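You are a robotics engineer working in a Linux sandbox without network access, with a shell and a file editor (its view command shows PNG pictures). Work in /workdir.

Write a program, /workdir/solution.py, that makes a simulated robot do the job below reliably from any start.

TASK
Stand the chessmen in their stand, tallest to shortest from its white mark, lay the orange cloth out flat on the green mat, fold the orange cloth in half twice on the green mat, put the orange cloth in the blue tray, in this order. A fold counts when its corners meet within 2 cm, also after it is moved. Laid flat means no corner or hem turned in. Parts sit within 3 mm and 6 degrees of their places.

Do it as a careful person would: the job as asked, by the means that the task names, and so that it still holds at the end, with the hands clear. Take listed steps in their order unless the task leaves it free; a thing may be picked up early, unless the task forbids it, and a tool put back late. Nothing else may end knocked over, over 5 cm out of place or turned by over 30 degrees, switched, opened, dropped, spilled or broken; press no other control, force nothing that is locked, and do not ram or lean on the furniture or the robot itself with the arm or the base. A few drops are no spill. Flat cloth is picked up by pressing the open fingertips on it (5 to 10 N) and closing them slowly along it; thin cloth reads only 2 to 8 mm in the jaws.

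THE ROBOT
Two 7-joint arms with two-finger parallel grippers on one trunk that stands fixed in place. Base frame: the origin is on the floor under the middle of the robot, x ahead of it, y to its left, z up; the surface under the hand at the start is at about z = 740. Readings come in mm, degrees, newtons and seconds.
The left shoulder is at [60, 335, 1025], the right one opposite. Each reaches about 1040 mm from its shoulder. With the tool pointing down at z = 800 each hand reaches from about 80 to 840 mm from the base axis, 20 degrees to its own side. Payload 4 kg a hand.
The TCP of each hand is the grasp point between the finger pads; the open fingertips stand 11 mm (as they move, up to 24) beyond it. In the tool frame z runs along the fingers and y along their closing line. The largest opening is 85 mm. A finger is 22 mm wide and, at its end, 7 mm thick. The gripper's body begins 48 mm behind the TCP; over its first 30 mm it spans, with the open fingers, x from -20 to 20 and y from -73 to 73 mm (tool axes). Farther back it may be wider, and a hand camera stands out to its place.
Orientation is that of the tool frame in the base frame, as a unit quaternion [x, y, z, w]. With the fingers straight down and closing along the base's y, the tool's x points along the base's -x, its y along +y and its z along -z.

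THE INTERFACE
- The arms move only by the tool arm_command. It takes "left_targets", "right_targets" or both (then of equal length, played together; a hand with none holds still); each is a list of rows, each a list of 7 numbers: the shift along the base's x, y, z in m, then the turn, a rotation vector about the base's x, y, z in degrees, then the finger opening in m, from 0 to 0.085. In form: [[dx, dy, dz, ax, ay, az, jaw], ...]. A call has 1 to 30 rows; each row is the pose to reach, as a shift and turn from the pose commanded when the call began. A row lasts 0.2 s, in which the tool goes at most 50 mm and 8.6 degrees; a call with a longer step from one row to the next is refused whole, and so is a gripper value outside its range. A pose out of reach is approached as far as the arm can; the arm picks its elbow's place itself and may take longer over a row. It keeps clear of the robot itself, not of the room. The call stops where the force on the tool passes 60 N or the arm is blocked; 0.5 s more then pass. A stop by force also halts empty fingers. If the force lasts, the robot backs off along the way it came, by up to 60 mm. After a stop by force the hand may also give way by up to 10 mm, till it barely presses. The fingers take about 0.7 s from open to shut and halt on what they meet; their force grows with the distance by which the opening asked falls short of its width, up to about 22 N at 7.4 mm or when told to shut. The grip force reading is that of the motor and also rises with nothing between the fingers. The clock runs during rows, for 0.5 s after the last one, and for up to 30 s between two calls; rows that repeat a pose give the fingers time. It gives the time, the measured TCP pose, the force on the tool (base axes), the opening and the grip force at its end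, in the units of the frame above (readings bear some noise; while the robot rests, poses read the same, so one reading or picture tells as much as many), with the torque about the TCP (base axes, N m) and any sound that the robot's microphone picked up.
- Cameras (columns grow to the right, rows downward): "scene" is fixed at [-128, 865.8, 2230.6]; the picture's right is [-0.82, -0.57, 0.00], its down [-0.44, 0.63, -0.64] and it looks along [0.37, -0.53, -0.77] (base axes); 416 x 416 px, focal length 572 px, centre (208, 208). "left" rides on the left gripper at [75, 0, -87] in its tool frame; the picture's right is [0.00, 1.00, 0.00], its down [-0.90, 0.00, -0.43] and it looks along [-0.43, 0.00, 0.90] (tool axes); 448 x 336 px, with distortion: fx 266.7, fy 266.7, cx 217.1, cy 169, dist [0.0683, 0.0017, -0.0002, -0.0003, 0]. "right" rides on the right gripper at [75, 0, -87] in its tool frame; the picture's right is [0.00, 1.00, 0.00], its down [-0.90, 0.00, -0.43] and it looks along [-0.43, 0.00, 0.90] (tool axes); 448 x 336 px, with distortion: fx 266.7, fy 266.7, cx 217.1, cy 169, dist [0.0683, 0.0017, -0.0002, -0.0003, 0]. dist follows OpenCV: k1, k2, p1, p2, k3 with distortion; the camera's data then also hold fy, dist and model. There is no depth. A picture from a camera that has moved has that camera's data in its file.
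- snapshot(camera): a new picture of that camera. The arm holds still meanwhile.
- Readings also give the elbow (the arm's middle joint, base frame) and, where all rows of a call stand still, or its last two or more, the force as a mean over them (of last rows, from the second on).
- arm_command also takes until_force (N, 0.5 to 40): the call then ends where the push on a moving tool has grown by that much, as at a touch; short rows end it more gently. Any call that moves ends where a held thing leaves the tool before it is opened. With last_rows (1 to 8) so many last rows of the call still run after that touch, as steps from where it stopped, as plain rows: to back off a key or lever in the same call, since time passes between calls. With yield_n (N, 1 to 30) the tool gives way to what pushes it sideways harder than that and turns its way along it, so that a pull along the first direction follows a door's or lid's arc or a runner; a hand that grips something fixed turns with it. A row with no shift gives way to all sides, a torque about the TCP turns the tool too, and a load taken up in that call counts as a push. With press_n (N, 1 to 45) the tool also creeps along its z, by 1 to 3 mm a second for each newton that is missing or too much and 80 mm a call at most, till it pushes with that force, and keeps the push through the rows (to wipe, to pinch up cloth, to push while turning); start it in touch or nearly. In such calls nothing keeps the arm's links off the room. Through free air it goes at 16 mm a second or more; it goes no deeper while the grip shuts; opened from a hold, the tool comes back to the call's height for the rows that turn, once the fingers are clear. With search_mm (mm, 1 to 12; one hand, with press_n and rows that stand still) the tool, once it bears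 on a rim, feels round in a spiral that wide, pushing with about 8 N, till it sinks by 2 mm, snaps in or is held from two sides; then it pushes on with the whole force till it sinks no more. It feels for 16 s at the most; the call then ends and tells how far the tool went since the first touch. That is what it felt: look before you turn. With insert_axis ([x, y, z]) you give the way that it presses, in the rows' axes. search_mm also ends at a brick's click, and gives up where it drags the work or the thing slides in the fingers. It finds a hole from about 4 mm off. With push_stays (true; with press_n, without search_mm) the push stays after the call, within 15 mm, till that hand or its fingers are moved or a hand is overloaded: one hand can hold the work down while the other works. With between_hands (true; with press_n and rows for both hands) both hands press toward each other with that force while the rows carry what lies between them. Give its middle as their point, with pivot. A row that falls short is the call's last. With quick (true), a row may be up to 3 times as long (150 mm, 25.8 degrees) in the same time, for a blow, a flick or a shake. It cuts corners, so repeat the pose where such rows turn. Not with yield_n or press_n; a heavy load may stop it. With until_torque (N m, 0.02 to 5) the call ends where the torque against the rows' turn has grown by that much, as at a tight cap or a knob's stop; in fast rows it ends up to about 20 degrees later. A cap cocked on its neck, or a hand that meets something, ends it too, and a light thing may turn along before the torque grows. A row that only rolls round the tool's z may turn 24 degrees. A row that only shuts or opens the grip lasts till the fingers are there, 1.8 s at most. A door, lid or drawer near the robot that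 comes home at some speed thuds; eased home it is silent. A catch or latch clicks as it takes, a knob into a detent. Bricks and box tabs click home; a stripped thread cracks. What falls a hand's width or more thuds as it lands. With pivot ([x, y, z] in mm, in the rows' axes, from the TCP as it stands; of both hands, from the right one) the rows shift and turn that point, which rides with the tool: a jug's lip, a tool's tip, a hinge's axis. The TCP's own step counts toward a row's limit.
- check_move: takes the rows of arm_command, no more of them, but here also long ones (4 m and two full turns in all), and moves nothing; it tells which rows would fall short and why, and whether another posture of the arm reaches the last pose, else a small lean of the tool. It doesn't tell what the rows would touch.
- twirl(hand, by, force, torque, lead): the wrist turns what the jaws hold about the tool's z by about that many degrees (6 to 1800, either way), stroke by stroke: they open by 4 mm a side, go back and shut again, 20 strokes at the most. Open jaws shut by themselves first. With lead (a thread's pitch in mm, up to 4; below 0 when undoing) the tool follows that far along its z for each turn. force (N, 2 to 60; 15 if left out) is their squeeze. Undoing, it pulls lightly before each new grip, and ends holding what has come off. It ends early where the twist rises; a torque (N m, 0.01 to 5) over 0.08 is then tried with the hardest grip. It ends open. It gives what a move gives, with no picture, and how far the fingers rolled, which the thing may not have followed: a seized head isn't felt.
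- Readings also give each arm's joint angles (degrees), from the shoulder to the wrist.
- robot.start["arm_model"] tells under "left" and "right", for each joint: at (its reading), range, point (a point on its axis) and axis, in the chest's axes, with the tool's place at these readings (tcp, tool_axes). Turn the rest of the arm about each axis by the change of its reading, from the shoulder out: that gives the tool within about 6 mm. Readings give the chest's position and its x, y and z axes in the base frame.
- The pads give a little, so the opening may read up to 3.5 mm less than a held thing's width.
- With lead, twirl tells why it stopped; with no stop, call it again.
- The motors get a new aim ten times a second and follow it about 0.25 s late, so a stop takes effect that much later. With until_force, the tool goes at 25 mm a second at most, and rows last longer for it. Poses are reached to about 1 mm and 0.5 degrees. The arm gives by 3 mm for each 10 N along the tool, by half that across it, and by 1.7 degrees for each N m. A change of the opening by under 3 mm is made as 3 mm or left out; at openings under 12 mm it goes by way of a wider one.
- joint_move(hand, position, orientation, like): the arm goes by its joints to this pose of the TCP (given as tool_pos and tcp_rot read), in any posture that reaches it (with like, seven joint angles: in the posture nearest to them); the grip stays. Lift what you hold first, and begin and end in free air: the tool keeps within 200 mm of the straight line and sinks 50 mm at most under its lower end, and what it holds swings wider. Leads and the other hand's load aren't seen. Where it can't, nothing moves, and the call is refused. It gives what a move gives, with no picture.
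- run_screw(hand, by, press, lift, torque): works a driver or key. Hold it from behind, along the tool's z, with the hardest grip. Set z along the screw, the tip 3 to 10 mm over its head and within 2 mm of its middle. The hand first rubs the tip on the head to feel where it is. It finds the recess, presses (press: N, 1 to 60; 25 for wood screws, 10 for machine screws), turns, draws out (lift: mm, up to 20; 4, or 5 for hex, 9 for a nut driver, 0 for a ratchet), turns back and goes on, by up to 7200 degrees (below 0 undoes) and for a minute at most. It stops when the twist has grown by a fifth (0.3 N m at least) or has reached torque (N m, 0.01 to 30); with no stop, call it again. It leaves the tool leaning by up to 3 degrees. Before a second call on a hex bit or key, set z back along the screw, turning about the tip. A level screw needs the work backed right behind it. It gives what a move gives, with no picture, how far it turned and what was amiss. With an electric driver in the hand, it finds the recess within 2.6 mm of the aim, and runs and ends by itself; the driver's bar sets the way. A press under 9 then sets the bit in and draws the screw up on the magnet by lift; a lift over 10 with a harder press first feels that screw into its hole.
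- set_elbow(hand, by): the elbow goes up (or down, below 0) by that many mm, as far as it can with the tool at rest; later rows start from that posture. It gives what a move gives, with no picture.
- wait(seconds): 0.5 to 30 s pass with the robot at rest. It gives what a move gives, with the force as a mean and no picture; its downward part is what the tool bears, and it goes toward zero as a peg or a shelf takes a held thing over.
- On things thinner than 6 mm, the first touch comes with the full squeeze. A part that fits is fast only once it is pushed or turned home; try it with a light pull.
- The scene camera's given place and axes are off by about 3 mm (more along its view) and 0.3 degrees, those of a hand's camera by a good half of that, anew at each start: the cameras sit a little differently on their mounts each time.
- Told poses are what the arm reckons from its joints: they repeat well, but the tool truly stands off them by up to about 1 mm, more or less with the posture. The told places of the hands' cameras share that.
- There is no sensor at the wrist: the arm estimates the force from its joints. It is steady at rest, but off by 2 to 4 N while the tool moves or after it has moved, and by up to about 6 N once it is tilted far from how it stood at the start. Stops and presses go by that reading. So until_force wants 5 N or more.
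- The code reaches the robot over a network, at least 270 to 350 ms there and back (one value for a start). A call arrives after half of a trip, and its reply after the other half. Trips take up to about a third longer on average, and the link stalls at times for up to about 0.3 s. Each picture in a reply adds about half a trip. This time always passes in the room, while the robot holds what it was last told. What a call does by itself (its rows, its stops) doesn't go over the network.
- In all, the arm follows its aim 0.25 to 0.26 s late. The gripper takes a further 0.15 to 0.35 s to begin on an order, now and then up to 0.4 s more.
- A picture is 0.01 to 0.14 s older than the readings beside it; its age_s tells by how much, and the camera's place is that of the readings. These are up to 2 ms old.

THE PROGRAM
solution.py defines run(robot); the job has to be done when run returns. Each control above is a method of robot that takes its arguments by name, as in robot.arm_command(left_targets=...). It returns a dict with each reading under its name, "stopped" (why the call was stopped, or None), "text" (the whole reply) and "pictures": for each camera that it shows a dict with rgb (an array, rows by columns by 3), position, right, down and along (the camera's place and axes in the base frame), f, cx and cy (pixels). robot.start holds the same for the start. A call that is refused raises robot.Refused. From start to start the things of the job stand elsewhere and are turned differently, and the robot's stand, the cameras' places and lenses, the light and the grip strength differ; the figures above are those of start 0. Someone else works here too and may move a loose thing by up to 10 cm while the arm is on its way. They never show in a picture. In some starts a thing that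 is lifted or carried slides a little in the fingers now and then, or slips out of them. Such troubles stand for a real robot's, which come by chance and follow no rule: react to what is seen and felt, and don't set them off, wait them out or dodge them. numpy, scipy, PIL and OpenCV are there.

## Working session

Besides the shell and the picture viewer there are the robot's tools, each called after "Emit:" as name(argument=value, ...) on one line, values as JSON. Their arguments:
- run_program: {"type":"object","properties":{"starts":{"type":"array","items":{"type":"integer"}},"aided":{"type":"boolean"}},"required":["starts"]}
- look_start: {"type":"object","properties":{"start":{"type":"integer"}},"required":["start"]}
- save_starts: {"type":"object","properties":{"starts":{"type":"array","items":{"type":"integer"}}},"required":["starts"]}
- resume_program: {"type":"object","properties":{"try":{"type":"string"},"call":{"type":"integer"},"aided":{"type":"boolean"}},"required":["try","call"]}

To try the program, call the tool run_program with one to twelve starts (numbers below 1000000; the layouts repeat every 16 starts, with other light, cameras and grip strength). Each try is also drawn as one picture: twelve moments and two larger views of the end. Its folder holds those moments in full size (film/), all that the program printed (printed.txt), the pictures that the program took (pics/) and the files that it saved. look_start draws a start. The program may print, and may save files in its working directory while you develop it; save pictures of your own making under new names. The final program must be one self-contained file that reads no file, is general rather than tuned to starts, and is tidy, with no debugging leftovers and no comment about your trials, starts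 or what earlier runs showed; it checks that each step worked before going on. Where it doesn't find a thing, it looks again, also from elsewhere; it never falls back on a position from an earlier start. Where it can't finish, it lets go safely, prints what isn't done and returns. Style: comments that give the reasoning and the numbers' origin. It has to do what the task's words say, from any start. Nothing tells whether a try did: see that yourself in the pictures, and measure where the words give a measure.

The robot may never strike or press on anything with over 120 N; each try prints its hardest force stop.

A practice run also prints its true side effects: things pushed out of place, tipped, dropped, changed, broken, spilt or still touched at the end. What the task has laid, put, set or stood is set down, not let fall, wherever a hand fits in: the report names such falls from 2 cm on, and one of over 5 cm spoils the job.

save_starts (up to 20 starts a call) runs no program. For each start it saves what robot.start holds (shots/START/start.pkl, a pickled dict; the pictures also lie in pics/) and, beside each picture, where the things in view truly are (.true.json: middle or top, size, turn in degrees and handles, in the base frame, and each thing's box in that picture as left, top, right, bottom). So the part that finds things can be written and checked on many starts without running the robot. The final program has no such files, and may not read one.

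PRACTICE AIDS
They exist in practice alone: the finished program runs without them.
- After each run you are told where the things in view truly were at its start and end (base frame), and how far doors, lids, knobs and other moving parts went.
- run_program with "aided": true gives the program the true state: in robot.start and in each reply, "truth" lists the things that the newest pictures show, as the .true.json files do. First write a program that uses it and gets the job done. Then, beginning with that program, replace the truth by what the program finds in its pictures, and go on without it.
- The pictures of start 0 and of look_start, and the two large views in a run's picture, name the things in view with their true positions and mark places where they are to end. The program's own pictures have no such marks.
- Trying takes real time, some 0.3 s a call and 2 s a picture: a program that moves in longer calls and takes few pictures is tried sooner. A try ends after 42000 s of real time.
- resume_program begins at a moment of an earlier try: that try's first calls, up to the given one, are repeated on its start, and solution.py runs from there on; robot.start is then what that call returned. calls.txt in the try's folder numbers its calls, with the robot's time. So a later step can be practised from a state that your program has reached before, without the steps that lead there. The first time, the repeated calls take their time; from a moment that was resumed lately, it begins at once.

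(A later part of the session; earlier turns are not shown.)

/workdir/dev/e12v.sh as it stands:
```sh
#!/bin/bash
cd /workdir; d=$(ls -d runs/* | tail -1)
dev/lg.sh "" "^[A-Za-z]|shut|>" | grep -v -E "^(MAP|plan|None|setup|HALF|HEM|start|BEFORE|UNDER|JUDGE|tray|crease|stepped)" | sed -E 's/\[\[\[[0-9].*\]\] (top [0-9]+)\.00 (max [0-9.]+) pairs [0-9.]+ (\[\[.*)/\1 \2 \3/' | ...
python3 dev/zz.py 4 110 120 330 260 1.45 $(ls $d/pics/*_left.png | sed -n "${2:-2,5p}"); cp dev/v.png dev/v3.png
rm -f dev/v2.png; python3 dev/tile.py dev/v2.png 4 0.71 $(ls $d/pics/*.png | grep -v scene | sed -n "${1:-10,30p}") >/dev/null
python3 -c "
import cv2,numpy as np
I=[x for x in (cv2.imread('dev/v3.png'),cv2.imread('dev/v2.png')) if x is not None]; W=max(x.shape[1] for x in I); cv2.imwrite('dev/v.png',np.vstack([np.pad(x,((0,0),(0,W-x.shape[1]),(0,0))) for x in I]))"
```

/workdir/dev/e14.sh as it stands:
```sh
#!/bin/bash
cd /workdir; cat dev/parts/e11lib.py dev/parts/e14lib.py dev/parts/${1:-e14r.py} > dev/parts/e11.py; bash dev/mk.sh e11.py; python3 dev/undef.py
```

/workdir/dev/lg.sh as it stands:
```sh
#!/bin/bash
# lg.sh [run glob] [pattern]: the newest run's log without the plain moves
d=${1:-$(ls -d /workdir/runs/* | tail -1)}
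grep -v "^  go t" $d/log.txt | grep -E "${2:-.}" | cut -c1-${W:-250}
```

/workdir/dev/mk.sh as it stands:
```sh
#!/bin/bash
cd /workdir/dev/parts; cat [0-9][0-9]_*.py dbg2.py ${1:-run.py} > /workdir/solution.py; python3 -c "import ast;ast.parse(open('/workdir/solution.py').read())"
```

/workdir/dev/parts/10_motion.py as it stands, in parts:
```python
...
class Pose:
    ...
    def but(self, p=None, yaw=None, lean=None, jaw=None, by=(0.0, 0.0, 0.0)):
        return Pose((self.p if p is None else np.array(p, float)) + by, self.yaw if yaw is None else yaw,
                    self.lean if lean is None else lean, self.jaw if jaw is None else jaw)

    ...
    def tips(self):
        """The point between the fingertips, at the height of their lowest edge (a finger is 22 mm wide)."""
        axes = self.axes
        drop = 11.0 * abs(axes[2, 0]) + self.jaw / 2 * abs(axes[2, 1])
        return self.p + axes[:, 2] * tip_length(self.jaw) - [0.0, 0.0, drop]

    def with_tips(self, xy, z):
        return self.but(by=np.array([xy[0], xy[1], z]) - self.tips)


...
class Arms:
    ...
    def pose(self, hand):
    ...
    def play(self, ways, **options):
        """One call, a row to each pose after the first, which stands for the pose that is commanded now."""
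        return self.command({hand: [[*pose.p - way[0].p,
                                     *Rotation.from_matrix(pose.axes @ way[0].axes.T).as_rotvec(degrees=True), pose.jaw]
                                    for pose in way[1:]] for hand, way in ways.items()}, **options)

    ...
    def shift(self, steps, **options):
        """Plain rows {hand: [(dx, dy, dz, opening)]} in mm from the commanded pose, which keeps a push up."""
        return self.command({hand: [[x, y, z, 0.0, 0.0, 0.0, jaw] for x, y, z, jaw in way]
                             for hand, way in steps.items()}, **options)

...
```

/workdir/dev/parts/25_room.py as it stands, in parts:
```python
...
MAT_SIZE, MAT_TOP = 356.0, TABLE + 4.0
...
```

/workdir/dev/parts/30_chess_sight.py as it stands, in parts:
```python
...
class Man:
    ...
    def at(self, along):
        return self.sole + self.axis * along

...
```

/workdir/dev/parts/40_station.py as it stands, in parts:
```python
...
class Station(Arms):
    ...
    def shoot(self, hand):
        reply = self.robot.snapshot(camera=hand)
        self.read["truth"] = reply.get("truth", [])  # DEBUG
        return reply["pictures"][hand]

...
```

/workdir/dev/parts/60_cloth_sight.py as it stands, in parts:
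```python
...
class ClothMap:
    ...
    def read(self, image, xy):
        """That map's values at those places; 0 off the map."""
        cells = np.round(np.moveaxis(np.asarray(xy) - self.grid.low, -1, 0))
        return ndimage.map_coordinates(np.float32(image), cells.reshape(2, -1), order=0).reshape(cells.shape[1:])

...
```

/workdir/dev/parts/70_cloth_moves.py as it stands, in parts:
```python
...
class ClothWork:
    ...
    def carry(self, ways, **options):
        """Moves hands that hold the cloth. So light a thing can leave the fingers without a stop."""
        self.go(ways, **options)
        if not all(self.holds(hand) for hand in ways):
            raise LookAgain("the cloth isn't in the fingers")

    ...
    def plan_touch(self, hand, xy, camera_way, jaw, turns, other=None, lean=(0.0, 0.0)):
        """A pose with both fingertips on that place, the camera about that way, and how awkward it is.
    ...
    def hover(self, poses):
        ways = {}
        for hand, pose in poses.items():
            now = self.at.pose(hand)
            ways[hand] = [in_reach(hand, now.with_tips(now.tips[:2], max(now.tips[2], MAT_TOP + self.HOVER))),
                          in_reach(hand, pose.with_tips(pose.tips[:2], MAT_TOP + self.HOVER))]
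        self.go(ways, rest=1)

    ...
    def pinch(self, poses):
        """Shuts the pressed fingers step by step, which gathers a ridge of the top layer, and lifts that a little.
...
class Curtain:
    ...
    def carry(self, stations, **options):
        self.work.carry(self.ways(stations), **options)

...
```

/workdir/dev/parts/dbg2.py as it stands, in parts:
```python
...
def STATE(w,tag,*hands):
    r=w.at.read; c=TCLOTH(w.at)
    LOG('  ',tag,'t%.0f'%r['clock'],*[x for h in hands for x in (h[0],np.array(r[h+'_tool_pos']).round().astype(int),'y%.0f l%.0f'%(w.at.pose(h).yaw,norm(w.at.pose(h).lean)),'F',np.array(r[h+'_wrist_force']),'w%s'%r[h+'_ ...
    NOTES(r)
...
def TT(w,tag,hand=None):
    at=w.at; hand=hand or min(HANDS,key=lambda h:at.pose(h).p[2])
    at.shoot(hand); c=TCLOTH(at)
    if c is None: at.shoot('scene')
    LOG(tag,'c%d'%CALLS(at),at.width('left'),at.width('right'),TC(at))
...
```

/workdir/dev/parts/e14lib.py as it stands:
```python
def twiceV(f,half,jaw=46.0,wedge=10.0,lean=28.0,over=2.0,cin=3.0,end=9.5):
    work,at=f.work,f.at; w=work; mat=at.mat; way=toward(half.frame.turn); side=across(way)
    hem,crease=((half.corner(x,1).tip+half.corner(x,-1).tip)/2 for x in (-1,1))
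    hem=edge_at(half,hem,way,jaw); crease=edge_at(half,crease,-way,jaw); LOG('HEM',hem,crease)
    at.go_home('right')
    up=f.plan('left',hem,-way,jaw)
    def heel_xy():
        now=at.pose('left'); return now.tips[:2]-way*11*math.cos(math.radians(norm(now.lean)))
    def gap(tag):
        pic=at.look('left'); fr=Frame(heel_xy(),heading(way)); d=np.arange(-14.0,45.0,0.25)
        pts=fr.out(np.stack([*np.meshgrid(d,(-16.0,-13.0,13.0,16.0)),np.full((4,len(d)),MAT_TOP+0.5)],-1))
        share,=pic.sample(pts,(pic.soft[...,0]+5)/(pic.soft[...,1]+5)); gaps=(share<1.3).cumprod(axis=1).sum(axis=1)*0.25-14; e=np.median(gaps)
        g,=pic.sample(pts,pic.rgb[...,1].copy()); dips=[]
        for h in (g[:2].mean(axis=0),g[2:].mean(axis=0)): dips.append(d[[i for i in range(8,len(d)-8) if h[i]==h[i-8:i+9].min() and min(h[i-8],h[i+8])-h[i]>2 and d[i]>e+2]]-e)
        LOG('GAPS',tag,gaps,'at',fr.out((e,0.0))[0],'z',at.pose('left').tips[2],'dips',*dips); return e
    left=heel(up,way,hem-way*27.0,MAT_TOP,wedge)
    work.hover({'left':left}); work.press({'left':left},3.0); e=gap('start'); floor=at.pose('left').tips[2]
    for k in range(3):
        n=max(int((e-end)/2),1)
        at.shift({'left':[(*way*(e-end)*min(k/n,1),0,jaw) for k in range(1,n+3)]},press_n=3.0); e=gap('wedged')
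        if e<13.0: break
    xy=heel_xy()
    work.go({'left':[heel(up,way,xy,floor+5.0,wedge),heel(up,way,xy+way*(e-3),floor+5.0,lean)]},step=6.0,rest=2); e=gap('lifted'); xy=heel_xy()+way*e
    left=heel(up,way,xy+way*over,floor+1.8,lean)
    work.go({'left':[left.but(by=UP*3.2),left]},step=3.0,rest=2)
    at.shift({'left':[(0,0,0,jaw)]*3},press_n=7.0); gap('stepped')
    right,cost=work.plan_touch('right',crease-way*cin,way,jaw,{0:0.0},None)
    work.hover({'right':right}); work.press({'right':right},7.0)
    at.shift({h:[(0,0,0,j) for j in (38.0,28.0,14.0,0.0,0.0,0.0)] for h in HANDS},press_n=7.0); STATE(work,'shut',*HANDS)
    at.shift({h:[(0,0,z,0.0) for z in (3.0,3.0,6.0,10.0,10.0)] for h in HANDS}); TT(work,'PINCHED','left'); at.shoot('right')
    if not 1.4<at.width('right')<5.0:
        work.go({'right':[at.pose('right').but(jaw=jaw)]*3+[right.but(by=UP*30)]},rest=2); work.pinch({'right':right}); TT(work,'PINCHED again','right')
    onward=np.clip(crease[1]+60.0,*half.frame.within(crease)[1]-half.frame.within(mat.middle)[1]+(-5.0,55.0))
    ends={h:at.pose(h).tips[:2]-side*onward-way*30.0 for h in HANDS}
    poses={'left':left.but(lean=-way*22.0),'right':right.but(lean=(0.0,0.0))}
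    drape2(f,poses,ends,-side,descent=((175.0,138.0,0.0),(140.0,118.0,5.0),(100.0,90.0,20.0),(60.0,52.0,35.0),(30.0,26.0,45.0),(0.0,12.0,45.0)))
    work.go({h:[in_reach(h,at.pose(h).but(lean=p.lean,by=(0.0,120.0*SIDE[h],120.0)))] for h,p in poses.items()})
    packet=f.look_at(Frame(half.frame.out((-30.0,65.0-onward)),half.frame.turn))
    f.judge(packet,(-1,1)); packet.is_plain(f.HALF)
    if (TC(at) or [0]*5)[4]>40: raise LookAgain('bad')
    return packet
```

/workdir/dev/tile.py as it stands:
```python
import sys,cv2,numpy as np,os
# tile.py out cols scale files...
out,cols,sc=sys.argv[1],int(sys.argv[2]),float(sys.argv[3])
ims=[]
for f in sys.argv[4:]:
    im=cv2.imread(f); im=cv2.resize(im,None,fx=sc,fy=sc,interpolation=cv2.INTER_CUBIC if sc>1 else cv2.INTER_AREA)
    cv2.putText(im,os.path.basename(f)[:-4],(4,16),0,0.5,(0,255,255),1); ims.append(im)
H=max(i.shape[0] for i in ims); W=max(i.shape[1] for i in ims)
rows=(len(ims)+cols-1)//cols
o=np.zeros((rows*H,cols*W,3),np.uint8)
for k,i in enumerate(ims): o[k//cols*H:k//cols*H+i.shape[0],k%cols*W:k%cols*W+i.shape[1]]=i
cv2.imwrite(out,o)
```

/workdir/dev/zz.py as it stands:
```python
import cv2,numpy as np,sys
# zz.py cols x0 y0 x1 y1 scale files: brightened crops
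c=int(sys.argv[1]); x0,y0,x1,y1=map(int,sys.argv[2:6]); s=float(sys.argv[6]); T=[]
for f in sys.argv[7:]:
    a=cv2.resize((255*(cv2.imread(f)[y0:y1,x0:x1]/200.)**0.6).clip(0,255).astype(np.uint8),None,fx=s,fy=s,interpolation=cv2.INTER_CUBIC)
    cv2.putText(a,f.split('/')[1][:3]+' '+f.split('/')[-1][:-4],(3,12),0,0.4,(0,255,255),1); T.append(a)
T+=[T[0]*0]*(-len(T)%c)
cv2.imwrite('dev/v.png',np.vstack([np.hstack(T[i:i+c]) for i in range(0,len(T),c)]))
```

View /workdir/dev/v.png

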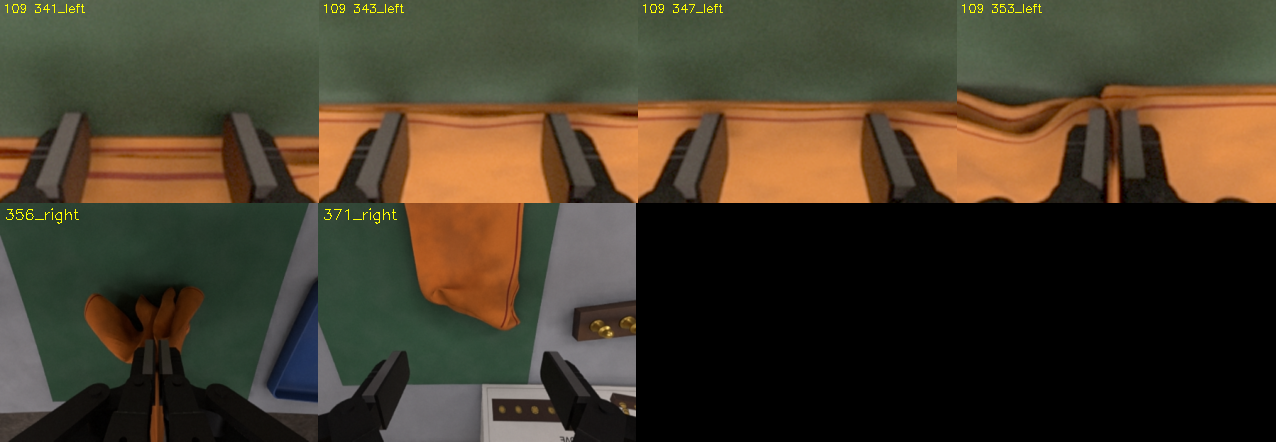

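```bash
cd /workdir; python3 - <<'EOF'
s=open('dev/parts/e14lib.py').read()
a=s.index("    xy=heel_xy()\n"); b=s.index("    onward=np.clip")
s=s[:a]+'''    toe=heel_xy()+way*22.0
    way_up=[at.pose('left')]+[up.but(lean=-way*l).with_tips(toe+way*(x-11.0),floor+z) for l,x,z in ((5.0,0.7,0.8),(2.0,1.4,1.4),(0.0,2.0,1.6),(0.0,2.0,1.6),(0.0,2.0,1.6))]
    at.play({'left':way_up}); at.shift({'left':[(0,0,0,jaw)]*3},press_n=7.0); gap('stepped')
    at.shift({'left':[(0,0,0,j) for j in (38.0,28.0,14.0,0.0,0.0,0.0)]},press_n=7.0); STATE(work,'shut','left')
    at.shift({'left':[(0,0,z,0.0) for z in (3.0,3.0,6.0,6.0)]}); TT(work,'PINCHED H','left')
    now=at.pose('left'); left=now.but(lean=-way*20.0).with_tips(now.tips[:2],MAT_TOP+6.0); work.carry({'left':[left]})
    right,cost=work.plan_touch('right',crease-way*cin,way,jaw,{0:0.0},None)
    work.hover({'right':right}); at.shoot('right'); work.pinch({'right':right}); TT(work,'PINCHED C','right')
'''+s[b:]
s=s.replace("wedge=10.0","wedge=8.5").replace("end=9.5","end=13.0").replace("if e<13.0: break","if e<16.5: break")
open('dev/parts/e14lib.py','w').write(s)
EOF
bash dev/e14.sh
```

```text
(no output)
```

Emit:
resume_program(try="063_start58", call=276, aided=true)

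```text
start 58: the program ran to its end; ended at 733 s after 80 calls; force stops 0; side effects: none; picture: runs/110_start58/film.png
truly, at the start (base frame, mm): walnut display stand middle [637.0, 287.0, 750.0], turned -81.0 degrees; brass king middle [475.0, 137.0, 780.0], turned -68.0 degrees; brass queen middle [476.0, 380.0, 775.0], turned 122.0 degrees; brass bishop middle [550.0, 230.0, 770.0], turned -24.0 degrees; brass rook middle [550.0, 143.0, 765.0], turned 138.0 degrees; brass pawn middle [481.0, 196.0, 761.0], turned 138.0 degrees; brass pawn middle [460.0, 331.0, 761.0], turned -12.0 degrees; orange cloth middle [835.0, -335.0, 758.0], its own corners [[755.0, -291.0, 749.0], [752.0, -386.0, 751.0], [935.0, -331.0, 741.0], [875.0, -206.0, 741.0]], 35% lying open; green mat top [612.0, -80.0, 744.0], turned 90.0 degrees; blue tray top [556.0, -390.0, 744.0], turned 85.0 degrees; blue tray middle [556.0, -390.0, 752.0], turned -95.0 degrees
truly, at the end (base frame, mm): walnut display stand middle [637.0, 288.0, 750.0], turned -82.0 degrees; brass king middle [622.0, 392.0, 792.0], turned -52.0 degrees; brass queen middle [628.0, 350.0, 787.0], turned 142.0 degrees; brass bishop middle [634.0, 309.0, 782.0], turned -4.0 degrees; brass rook middle [640.0, 267.0, 777.0], turned 157.0 degrees; brass pawn middle [646.0, 226.0, 773.0], turned 155.0 degrees; brass pawn middle [652.0, 184.0, 773.0], turned 4.0 degrees; orange cloth middle [543.0, -400.0, 748.0], its own corners [[467.0, -338.0, 747.0], [471.0, -335.0, 748.0], [473.0, -334.0, 749.0], [468.0, -345.0, 745.0]], 27% lying open; green mat top [612.0, -80.0, 744.0], turned 90.0 degrees; blue tray top [556.0, -390.0, 744.0], turned 85.0 degrees; blue tray middle [556.0, -390.0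, 752.0], turned -95.0 degrees
```

```bash
cd /workdir; bash dev/e12v.sh '11,12p;15,16p;20p;27,33p' '2,5p' 2>&1
```

```text
GAPS start [28. 28.2 29. 29. ] at 495.23 z 744.20 dips [7.6] [8.4]
GAPS wedged [15.8 15.8 16. 16. ] at 497.43 z 743.92 dips [7.4 18.6] [7.6 19.4]
GAPS stepped [15.5 15.5 16. 16.2] at 499.94 z 745.37 dips [6.8 17. ] [6.8 17.2]
  shut t601 l [498 -88 770] y0 l1 F [0.7 2.1 7. ] w3.1
PINCHED H c603 2.40 85.20 [[[489 -215 748] [486 37 745] [488 38 747] [490 -213 756]] top 773.00 max 253.00 pairs 2.24]
PINCHED C c625 1.90 2.90 [[[499 -216 747] [496 38 745] [499 40 746] [500 -214 756]] top 790.00 max 256.00 pairs 3.61]
UP c628 1.90 2.90 top 929 max 39.12 [[-7 -32 2] [8 -2 1] [0 0 0] [-3 -39 3]]]
DOWN c636 1.90 2.90 top 780 max 22.80 [[-3 4 1] [6 14 2] [14 18 4] [0 0 0]]]
LET GO c643 22.10 22.10 top 764 max 18.03 [[-3 6 1] [5 15 2] [10 15 4] [0 0 0]]]
plain [155.1 152.8] 0.95 0
left [485.8 -107. ] 31.00
right [597.5 -99. ] 45.00
  shut t695 l [481 -90 779] y3 l33 F [1.7 -0.7 -0.7] w8.8 r [600 -88 780] y-176 l46 F [-2.9 -0.6 0.6] w5.5
PINCHED3 c695 8.80 5.50 top 772 max 18.03 [[-2 6 1] [6 17 3] [4 10 4] [0 0 0]]]
STAGE3 c702 7.90 5.50 top 849 max 20.25 [[0 0 0] [9 11 0] [7 6 5] [2 -8 0]]]
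DOWN3 c708 7.90 5.50 top 788 max 12.08 [[-1 7 2] [3 10 3] [5 11 5] [0 0 0]]]
leans [-43.1 17.4] [-2.2 -19.6]
LET GO3 c712 24.00 23.60 top 762 max 12.08 [[-1 7 2] [3 10 3] [5 11 4] [0 0 0]]]
IN TRAY [-92.3 -99.2] [70.2 69.8] 8.84
plain [151. 153.5] 0.95 0
```

View /workdir/dev/v.png

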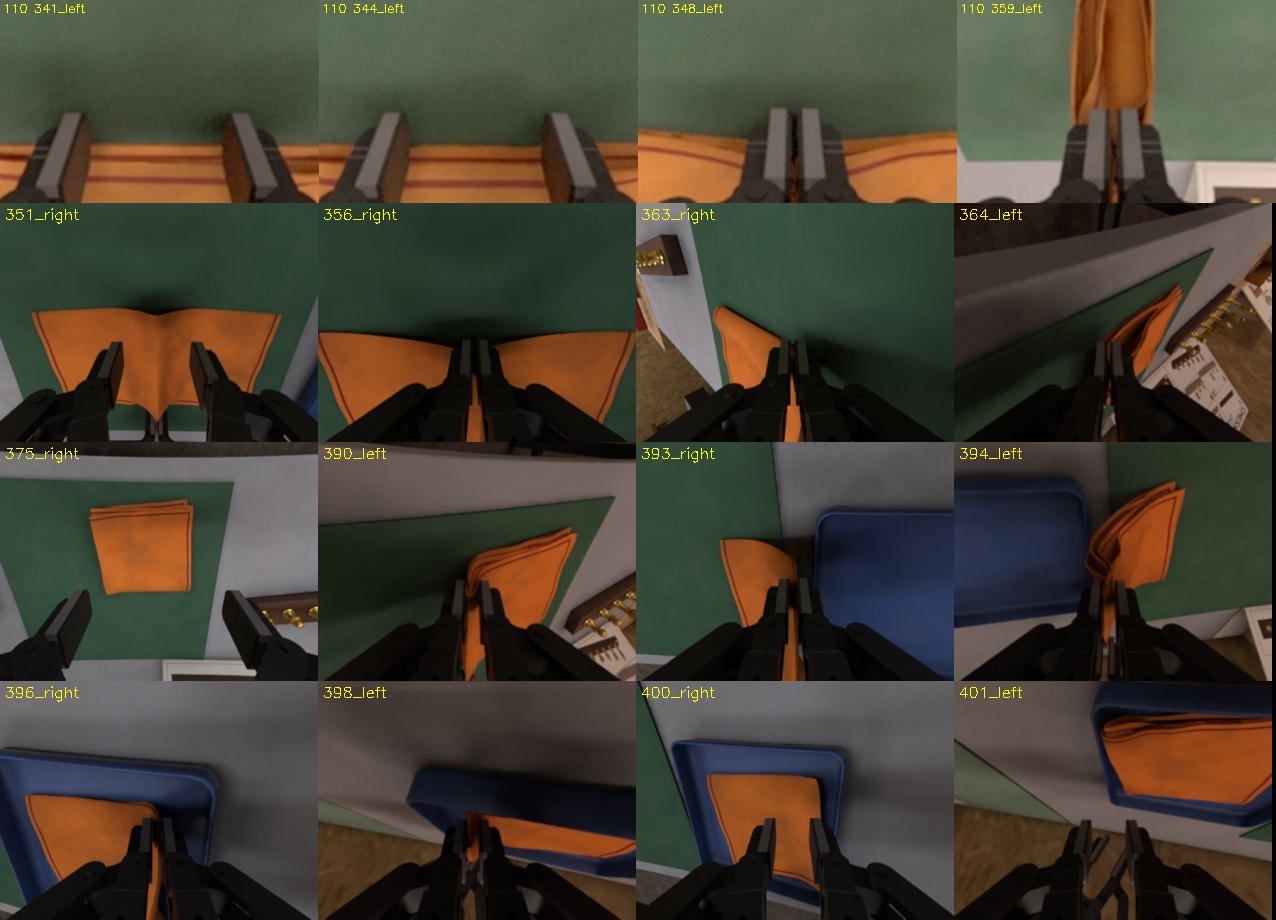

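```bash
cd /workdir; sed -n '/PINCHED H/,/LET GO c/p' runs/110_start58/log.txt | cut -c1-170; python3 dev/tile.py dev/v.png 3 1 runs/110_start58/map_00[23]*.jpg runs/110_start58/pics/38[5-7]_*.png
```

```text
PINCHED H c603 2.40 85.20 [[[489 -215 748] [486 37 745] [488 38 747] [490 -213 756]] top 773.00 max 253.00 pairs 2.24]
  go t605 l [487 -90 776] y0 l20 F [0.2 -1.1 -1.2] w1.9
  go t610 r [643 -87 860] y-180 l0 F [-1.2 1.1 1.6] w46.4
  go t613 r [643 -88 768] y-180 l0 F [-1.1 0. 0.7] w46.4
  press t614 r [644 -88 767] y-180 l0 F [-4.1 -0.5 8.2] w46.8
  pinch t623 r [645 -89 770] y-180 l0 F [0.9 -0.8 7.6] w6.5
  lifted t625 r [643 -88 793] y-180 l0 F [1. -1.6 0.4] w2.9
PINCHED C c625 1.90 2.90 [[[499 -216 747] [496 38 745] [499 40 746] [500 -214 756]] top 790.00 max 256.00 pairs 3.61]
  go t628 l [487 -89 921] y0 l22 F [0.6 -0.8 -2.4] w1.9 r [644 -88 918] y-180 l0 F [-0.1 1.4 0.6] w2.9
UP c628 1.90 2.90 [[[480 -99 785] [495 -69 784] [487 -67 783] [484 -106 786]] top 929.00 max 39.12 pairs 8.25 [[-7 -32 2] [8 -2 1] [0 0 0] [-3 -39 3]]]
  go t632 l [456 98 908] y0 l22 F [-0.1 -0.9 -0.1] w1.9 r [611 99 906] y-180 l1 F [-1.2 -0.9 0.1] w2.9
  go t636 l [457 -93 774] y1 l50 F [-0.9 0.7 -1.8] w1.9 r [613 -92 773] y-180 l45 F [-2.4 -0.2 0.8] w2.9
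DOWN c636 1.90 2.90 [[[455 39 746] [464 49 747] [472 53 749] [458 35 745]] top 780.00 max 22.80 pairs 8.94 [[-3 4 1] [6 14 2] [14 18 4] [0 0 0]]]
LET GO c643 22.10 22.10 [[[454 36 746] [462 45 747] [467 45 749] [457 30 745]] top 764.00 max 18.03 pairs 6.71 [[-3 6 1] [5 15 2] [10 15 4] [0 0 0]]]
```

View /workdir/dev/v.png

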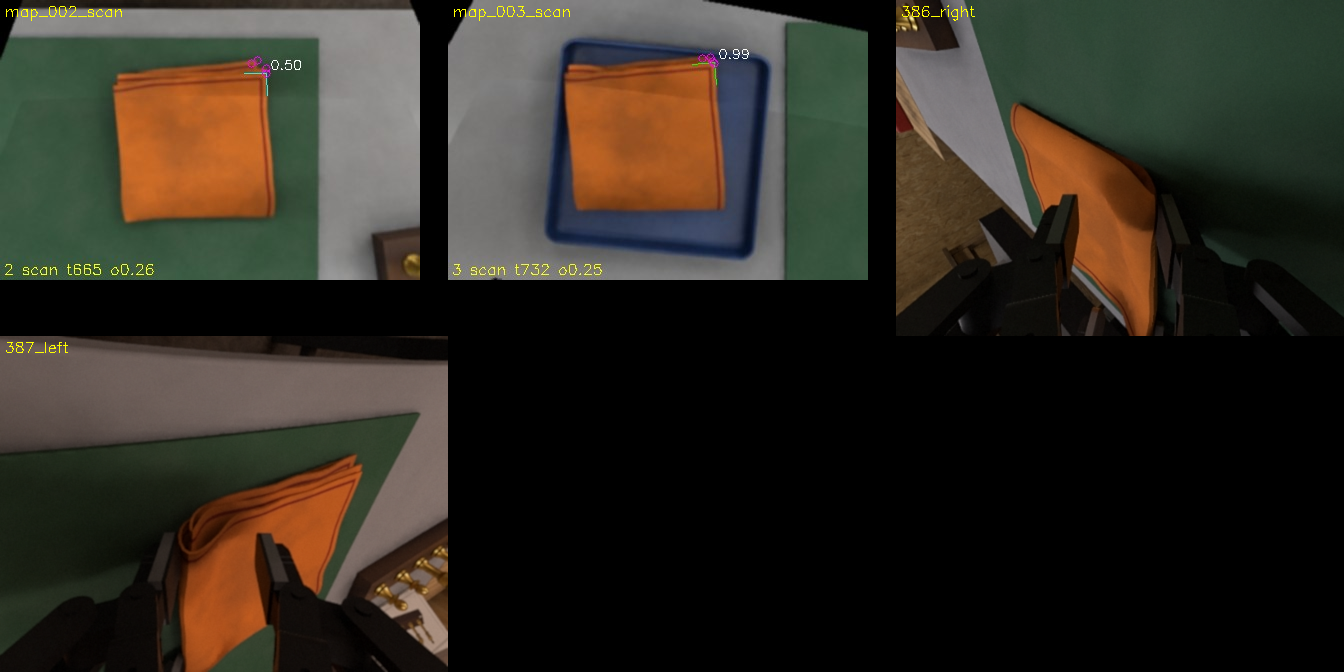

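```bash
cd /workdir && ls dev dev/parts && wc -l dev/parts/*.py && cat dev/mk.sh dev/e14.sh
```

```text
dev:
c1.py
c2.py
crop.py
e11.sh
e11v.sh
e11w.sh
e12.sh
e12v.sh
e14.sh
e9.sh
fl.sh
fm.py
fo.sh
hm.py
hz.py
k2.py
kin.py
kites.py
last.sh
lg.sh
lib.py
m_left.png
m_right.png
m_scene.png
maps.sh
mk.sh
mont.py
o1.py
o2.py
o3.py
o4.py
o5.py
old_60_b.py
old_85_fold_b.py
old_85_fold_c.py
old_fold.py
old_sight.py
old_spread_kite.py
old_spread_tri.py
parts
pk.py
seq.py
show.sh
sm.py
sm.sh
t1.py
t10.py
t2.py
t3.py
t4.py
t5.py
t6.py
t7.py
t8.py
t9.py
tile.py
truth.py
undef.py
v.png
v2.png
v3.png
wz.py
z.py
zz.py

dev/parts:
10_motion.py
20_camera.py
25_room.py
30_chess_sight.py
40_station.py
50_chess.py
60_cloth_sight.py
70_cloth_moves.py
80_spread.py
85_fold.py
base0.py
dbg.py
dbg2.py
e1.py
e10.py
e11.py
e11lib.py
e11r.py
e12r.py
e13r.py
e14lib.py
e14r.py
e2.py
e3.py
e4.py
e5.py
e6.py
e6a.py
e7.py
e8.py
e9.py
e9lib.py
e9r.py
e9x.py
e9y.py
exp1.py
r2.py
r3.py
run.py
   209 dev/parts/10_motion.py
   172 dev/parts/20_camera.py
    75 dev/parts/25_room.py
   281 dev/parts/30_chess_sight.py
    82 dev/parts/40_station.py
   330 dev/parts/50_chess.py
   214 dev/parts/60_cloth_sight.py
   241 dev/parts/70_cloth_moves.py
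   194 dev/parts/80_spread.py
   235 dev/parts/85_fold.py
   166 dev/parts/base0.py
    16 dev/parts/dbg.py
    68 dev/parts/dbg2.py
    21 dev/parts/e1.py
    13 dev/parts/e10.py
   183 dev/parts/e11.py
   139 dev/parts/e11lib.py
     6 dev/parts/e11r.py
    53 dev/parts/e12r.py
    64 dev/parts/e13r.py
    38 dev/parts/e14lib.py
     6 dev/parts/e14r.py
    14 dev/parts/e2.py
    28 dev/parts/e3.py
    20 dev/parts/e4.py
     5 dev/parts/e5.py
     4 dev/parts/e6.py
    32 dev/parts/e6a.py
    16 dev/parts/e7.py
    14 dev/parts/e8.py
   196 dev/parts/e9.py
   131 dev/parts/e9lib.py
    65 dev/parts/e9r.py
    51 dev/parts/e9x.py
    63 dev/parts/e9y.py
     8 dev/parts/exp1.py
     5 dev/parts/r2.py
    13 dev/parts/r3.py
    26 dev/parts/run.py
  3497 total
#!/bin/bash
cd /workdir/dev/parts; cat [0-9][0-9]_*.py dbg2.py ${1:-run.py} > /workdir/solution.py; python3 -c "import ast;ast.parse(open('/workdir/solution.py').read())"
#!/bin/bash
cd /workdir; cat dev/parts/e11lib.py dev/parts/e14lib.py dev/parts/${1:-e14r.py} > dev/parts/e11.py; bash dev/mk.sh e11.py; python3 dev/undef.py
```

```bash
cd /workdir && cat dev/parts/85_fold.py
```

```text
# ---- Steps 3 and 4: the folds, and the way into the tray

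class Folding:
    """For each fold, both hands lift the cloth by its middle line, so that the halves hang alike, and lay it down
    with that crease ahead. The first crease ends far from the robot, the second on the right."""
    HALF = CLOTH_SIDE / 2
    # The way down: how far before its end, the fingertips' height, and the wrists' forward lean. 132 mm hang below
    # the fingers. The hems brush the mat first, which turns both halves back; the lean lays the crease flat.
    DESCENT = ((200.0, 138.0, 0.0), (150.0, 120.0, 5.0), (100.0, 90.0, 20.0), (60.0, 52.0, 35.0), (30.0, 26.0, 45.0),
               (0.0, 12.0, 45.0))
    GAP = 16.0                              # between corners in a picture: the task's 20 mm, less what that may miss
    CREASE_IN = 3.0
    OVERLAP = 6.5                           # of a pad on the lower layer's hem: enough to hold it by

    def __init__(self, work):
        self.work, self.at = work, work.at

    def look_at(self, frame):
        self.at.go_home("left")
        cloth = self.work.scan("right", frame.middle - (105.0, 170.0), frame.middle + (95.0, 170.0))
        if cloth.cut_off:
            raise LookAgain("the cloth isn't where it was laid")
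        return Folded(cloth, frame.turn)

    def plan(self, hand, xy, camera_way, jaw, other=None):
        pose, cost = self.work.plan_touch(hand, xy, camera_way, jaw, {0: 0.0}, other)
        LOG("plan", hand, xy, cost)
        if cost > 15.0:
            raise LookAgain("there is no room for the hand")
        return pose

    def withdraw(self, *hands):
        """Opens just enough, and draws the leaning fingers back along themselves."""
        self.at.shift({hand: [(*self.at.pose(hand).axes[:, 2] * -back, 22.0) for back in (0, 0, 0, 10, 25, 40, 70)]
                       for hand in hands})

    def drape(self, poses, ends, way):
        """Lifts the pinched middle line and lays it, going that way, till the fingertips are at those ends."""
        work = self.work
        lifted = {hand: self.at.pose(hand) for hand in HANDS}
        work.carry({hand: [in_reach(hand, pose.with_tips(pose.tips[:2], MAT_TOP + 150.0))]
                    for hand, pose in lifted.items()}, step=25.0, rest=1)
        TT(work, "UP", "right")  # DEBUG
        ways = {hand: [in_reach(hand, pose.but(lean=pose.lean + way * lean, jaw=0.0)
                                .with_tips(ends[hand] - way * back, MAT_TOP + height))
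                       for back, height, lean in self.DESCENT] for hand, pose in poses.items()}
        work.carry({hand: way[:1] for hand, way in ways.items()}, step=20.0, rest=3)
        work.carry({hand: way[1:] for hand, way in ways.items()}, step=20.0, rest=1)
        TT(work, "DOWN", "right")  # DEBUG
        self.withdraw(*HANDS)
        TT(work, "LET GO", "right")  # DEBUG

    def once(self, flat):
        work, mat = self.work, self.at.mat
        edges = dict(zip(HANDS, (flat.tips[:2].mean(axis=0), flat.tips[2:].mean(axis=0))))
        line, span = unit(edges["left"] - edges["right"]), norm(edges["left"] - edges["right"]) - 2 * Outline.HOLD
        poses = {hand: self.plan(hand, edges[hand] - SIDE[hand] * line * Outline.HOLD, SIDE[hand] * line,
                                 work.PINCH_JAW, self.at.home(OTHER[hand])) for hand in HANDS}
        work.hover(poses)
        work.pinch(poses)
        # On the mat's near half, the second fold is in both hands' reach and clear of the leaflet.
        frame = Frame(mat.out((-45.0, -7.0)), mat.turn)
        turned = {hand: pose.but(yaw=pose.yaw + mat.turn + 90.0 - heading(line), lean=(0.0, 0.0))
                  for hand, pose in poses.items()}
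        self.drape(turned, {hand: frame.out((65.0, SIDE[hand] * span / 2)) for hand in HANDS}, toward(mat.turn))
        half = self.look_at(frame)
        self.judge(half, (-1, 1), (-1, -1))  # DEBUG
        if not half.is_plain((self.HALF, CLOTH_SIDE)) or max(half.gap(-1, 1), half.gap(-1, -1)) > self.GAP:
            raise LookAgain("the first fold isn't neat")
        return half

    def judge(self, folded, *which):  # DEBUG
        for x, y in which:  # DEBUG
            corner = folded.corner(x, y)  # DEBUG
            try: top = folded.cloth.top_corner(corner, 40.0)  # DEBUG
            except LookAgain: top = None  # DEBUG
            LOG("JUDGE", corner.tip, top, folded.size, folded.frame.turn, TC(self.at))  # DEBUG

    def draw_back(self, crease, way, by):
        """Draws the top layer toward the crease by about that much, into a pleat. The far finger holds the cloth
        in place meanwhile: the hand follows the closing jaws by half their way."""
        work = self.work
        pose = self.plan("right", crease - way * 36.0, across(way), 50.0, self.at.home("left"))
        work.hover({"right": pose})
        work.press({"right": pose}, 8.0)
        drawn = np.arange(4.0, by + 1.0, 4.0)
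        self.at.shift({"right": [(*way * (part - lag) / 2, 0.0, 50.0 - part) for part in drawn for lag in (4.0, 0.0)]},
                      press_n=8.0)
        self.at.shift({"right": [(0.0, 0.0, 5.0, 50.0 - drawn[-1])] * 2 + [(0.0, 0.0, z, 50.0) for z in (5, 5, 30, 60)]})
        TT(work, "BACK", "right")  # DEBUG
        work.go({"right": [in_reach("right", Pose((*crease + (30.0, -170.0), 930.0), pose.yaw - 90.0, jaw=50.0))]})

    def bared_hem(self, hem):
        """The middle of the lower layer's hem, from close by, and how much of that layer is bare where the pads
        will stand. hem is a frame at that middle, its first axis pointing into the cloth."""
        pose = self.plan("left", hem.out((-20.0, 0.0)), -toward(hem.turn), 44.0)
        self.work.hover({"left": pose})
        self.work.go({"left": [pose.but(by=UP * 30.0)]}, rest=1)
        picture = self.at.look("left")
        close = ClothMap([picture], hem.middle - (50.0, 100.0), hem.middle + (110.0, 100.0))
        MAP(self.work, close, "hem", [picture])
        depth, aside = np.moveaxis(hem.within(close.grid.xy), -1, 0)
        edges, bare = [], []
        for side in (-1, 1):
            strip = close.cloth & (abs(aside - side * 25.0) < 6.0)
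            if not strip.any():
                raise LookAgain("the hem isn't where it was")
            edges.append(np.percentile(depth[strip], 1.0) - 3.0)        # the map trims it by 3 mm
            # The top layer's stripe is the second one; nearer than 5 mm it merges with the first.
            apart = depth[strip & (close.stripe > 0.4)] - edges[-1] - HEM
            bare.append(np.percentile(apart[apart > 5.0], 20.0) if (apart > 5.0).sum() >= 10 else 0.0)
        LOG("BARED", edges, bare)
        return Frame(hem.out((np.mean(edges), 0.0)), hem.turn), min(bare)

    def take_lower_hem(self, hem, crease):
        """A pinch takes the top layer only, and the lower one would fall open. So its hem is bared first; held
        there by the left hand, it bears the top layer like a saddle."""
        work, way, by = self.work, toward(hem.turn), 24.0
        for _ in range(4):
            if by:
                self.at.go_home("left")
                self.draw_back(crease, way, by)
            hem, bare = self.bared_hem(hem)
            by = 12.0 if bare < self.OVERLAP + 2.0 else 0.0
            if by:
                continue
            pose = self.plan("left", hem.out((self.OVERLAP - 11.0, 0.0)), -way, 44.0)
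            work.go({"left": [pose.but(by=UP * 20.0)]}, rest=1)
            work.press({"left": pose}, 7.0)
            self.at.shift({"left": [(0, 0, 0, jaw) for jaw in (36.0, 26.0, 14.0, 0.0, 0.0, 0.0)]}, press_n=7.0)
            self.at.shift({"left": [(0, 0, z, 0.0) for z in (3.0, 3.0, 6.0, 6.0)]})
            TT(work, "PINCHED H", "left")  # DEBUG
            if self.at.width("left") > 1.4:
                return
            work.go({"left": [pose.but(by=UP * 30.0)]}, rest=3)
        raise LookAgain("the lower layer's hem wasn't taken")

    def twice(self, half):
        work, mat, way = self.work, self.at.mat, toward(half.frame.turn)
        hem, crease = ((half.corner(x, 1).tip + half.corner(x, -1).tip) / 2 for x in (-1, 1))
        self.take_lower_hem(Frame(hem, half.frame.turn), crease)
        # The hands stand 140 mm apart: the left one leans away to make room for the right one.
        left = self.at.pose("left")
        left = left.but(lean=-way * 18.0).with_tips(left.tips[:2], MAT_TOP + 5.0)
        work.carry({"left": [left]})
        right = self.plan("right", crease - way * self.CREASE_IN, way, work.PINCH_JAW)
        work.hover({"right": right})
        work.pinch({"right": right})
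        TT(work, "PINCHED C", "right")  # DEBUG
        # Both hands reach best about 60 mm right of the robot's middle; the packet has to end on the mat.
        onward = np.clip(crease[1] + 60.0, *half.frame.within(crease)[1] - half.frame.within(mat.middle)[1] + (20.0, 55.0))
        poses = {"left": left, "right": right}
        self.drape(poses, {hand: pose.tips[:2] - across(way) * onward for hand, pose in poses.items()}, -across(way))
        work.go({hand: [in_reach(hand, self.at.pose(hand).but(lean=pose.lean, by=(0.0, 120.0 * SIDE[hand], 120.0)))]
                 for hand, pose in poses.items()})
        packet = self.look_at(Frame(half.frame.out((0.0, 65.0 - onward)), half.frame.turn))
        self.judge(packet, (-1, 1))  # DEBUG
        if not packet.is_plain(self.HALF) or packet.gap(-1, 1) > self.GAP:
            raise LookAgain("the second fold isn't neat")
        return packet

    def close_up(self, xy, height):  # DEBUG
        for yaw in (0.0, -90.0):  # DEBUG
            pose = in_reach("right", Pose((0, 0, 0), np.clip(yaw, *yaw_range("right", xy))).with_tips(xy + toward(yaw) * 35.0, MAT_TOP + height))  # DEBUG
            self.work.hover({"right": pose}); self.work.go({"right": [pose]}, rest=1); picture = self.at.look("right")  # DEBUG
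            MAP(self.work, ClothMap([picture], xy - 70.0, xy + 70.0), "stack", [picture])  # DEBUG
        self.work.rise("right")  # DEBUG

    def find_tray(self):
        for turn in range(3):
            near = [(*self.work.tray.middle + (-40.0, 0.0), 0.0)] if self.work.tray and not turn else None
            tray = find_flat(self.at.survey("right", turn, near), blue, TRAY_RIM - 5.0, TRAY_SIZE)
            if tray is not None:
                self.work.tray = tray
                return tray
        raise GiveUp("the blue tray isn't in view")

    def scoop(self, corner):
        """Gathers 40 mm of the packet's closed corner with the right hand. The inner finger stands still on the four
        layers (3.5 mm), and the outer one sweeps over the mat: the hand is tilted so that both touch."""
        work, inward = self.work, corner.inward
        upright = self.plan("right", corner.inside(15.0), -across(inward), 50.0)

        def stance(jaw):
            tilt = min(math.asin(3.5 / (jaw + 7.0)), 0.1)
            pose = upright.but(lean=upright.lean - inward * math.degrees(tilt), jaw=jaw)
            return pose.with_tips(corner.inside(40.0 - jaw / 2), MAT_TOP + 3.5 - jaw * math.sin(tilt))

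        way = [stance(50.0)]
        for jaw in np.arange(46.0, 13.0, -4.0):
            way += [way[-1].but(jaw=jaw), stance(jaw)]
        work.hover({"right": way[0]})
        work.press({"right": way[0]}, 10.0)
        self.at.play({"right": way}, press_n=10.0)
        self.at.shift({"right": [(0, 0, 0, 0.0)] * 3}, press_n=10.0)
        self.at.shift({"right": [(*inward * 0.6 * z, z, 0.0) for z in (3.0, 3.0, 8.0, 16.0, 28.0)]})
        TT(work, "PINCHED3", "right")  # DEBUG
        return upright.yaw

    def tow(self, corner, yaw, tray):
        """Draws the packet by that corner like a trailer: to a place before the tray's far left corner, round on
        the spot, and in along the tray's diagonal. Its weight rests 115 mm behind the fingertips."""
        work, start, end = self.work, heading(-corner.inward), max(tray.turn, -12.0) - 135.0
        stage = tray.middle - toward(end) * 260.0
        turns = np.linspace(heading(stage - corner.inside(140.0)), end - 12.0, 9)       # it lags by 12 degrees
        stations = [(stage + toward(turn) * 115.0, 45.0, turn, 15.0) for turn in turns]
        stations += [(tray.middle + toward(end) * ahead, height, end, lean)
                     for ahead, height, lean in ((-80.0, 50.0, 20.0), (0.0, 50.0, 25.0), (48.0, 34.0, 30.0),
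                                                 (78.0, 14.0, 30.0))]
        poses = [work.carrying("right", xy, height, yaw + turn - start, toward(turn) * lean)
                 for xy, height, turn, lean in stations]
        work.carry({"right": poses[:1]}, step=20.0)
        TT(work, "STAGE3", "right")  # DEBUG
        work.carry({"right": poses[1:10]}, step=15.0)
        TT(work, "OVER3", "right")  # DEBUG
        c = TCLOTH(self.at)  # DEBUG
        if c: LOG("HEADING", end, heading(self.at.pose("right").tips[:2] - np.array(c["own_corners"])[:, :2].mean(axis=0)))  # DEBUG
        work.carry({"right": poses[10:]}, step=15.0, rest=1)
        TT(work, "DOWN3", "right")  # DEBUG
        self.withdraw("right")
        TT(work, "LET GO3", "right")  # DEBUG

    def pack(self, packet):
        """All four layers meet at the closed corner: drawn from there, they keep their places on each other."""
        tray, corner = self.find_tray(), packet.corner(1, -1)
        LOG("tray", tray.middle, tray.turn)
        self.tow(corner, self.scoop(corner), tray)
        packet = self.look_at(tray)
        self.judge(packet, (1, 1))  # DEBUG
        inside = tray.within(packet.cloth.points)  # DEBUG
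        LOG("IN TRAY", inside.min(axis=0), inside.max(axis=0), packet.frame.turn - tray.turn)
        if not (packet.lies_on(blue) and packet.is_plain(self.HALF) and packet.gap(1, 1) <= self.GAP):
            raise LookAgain("the cloth doesn't lie folded in the tray")
```

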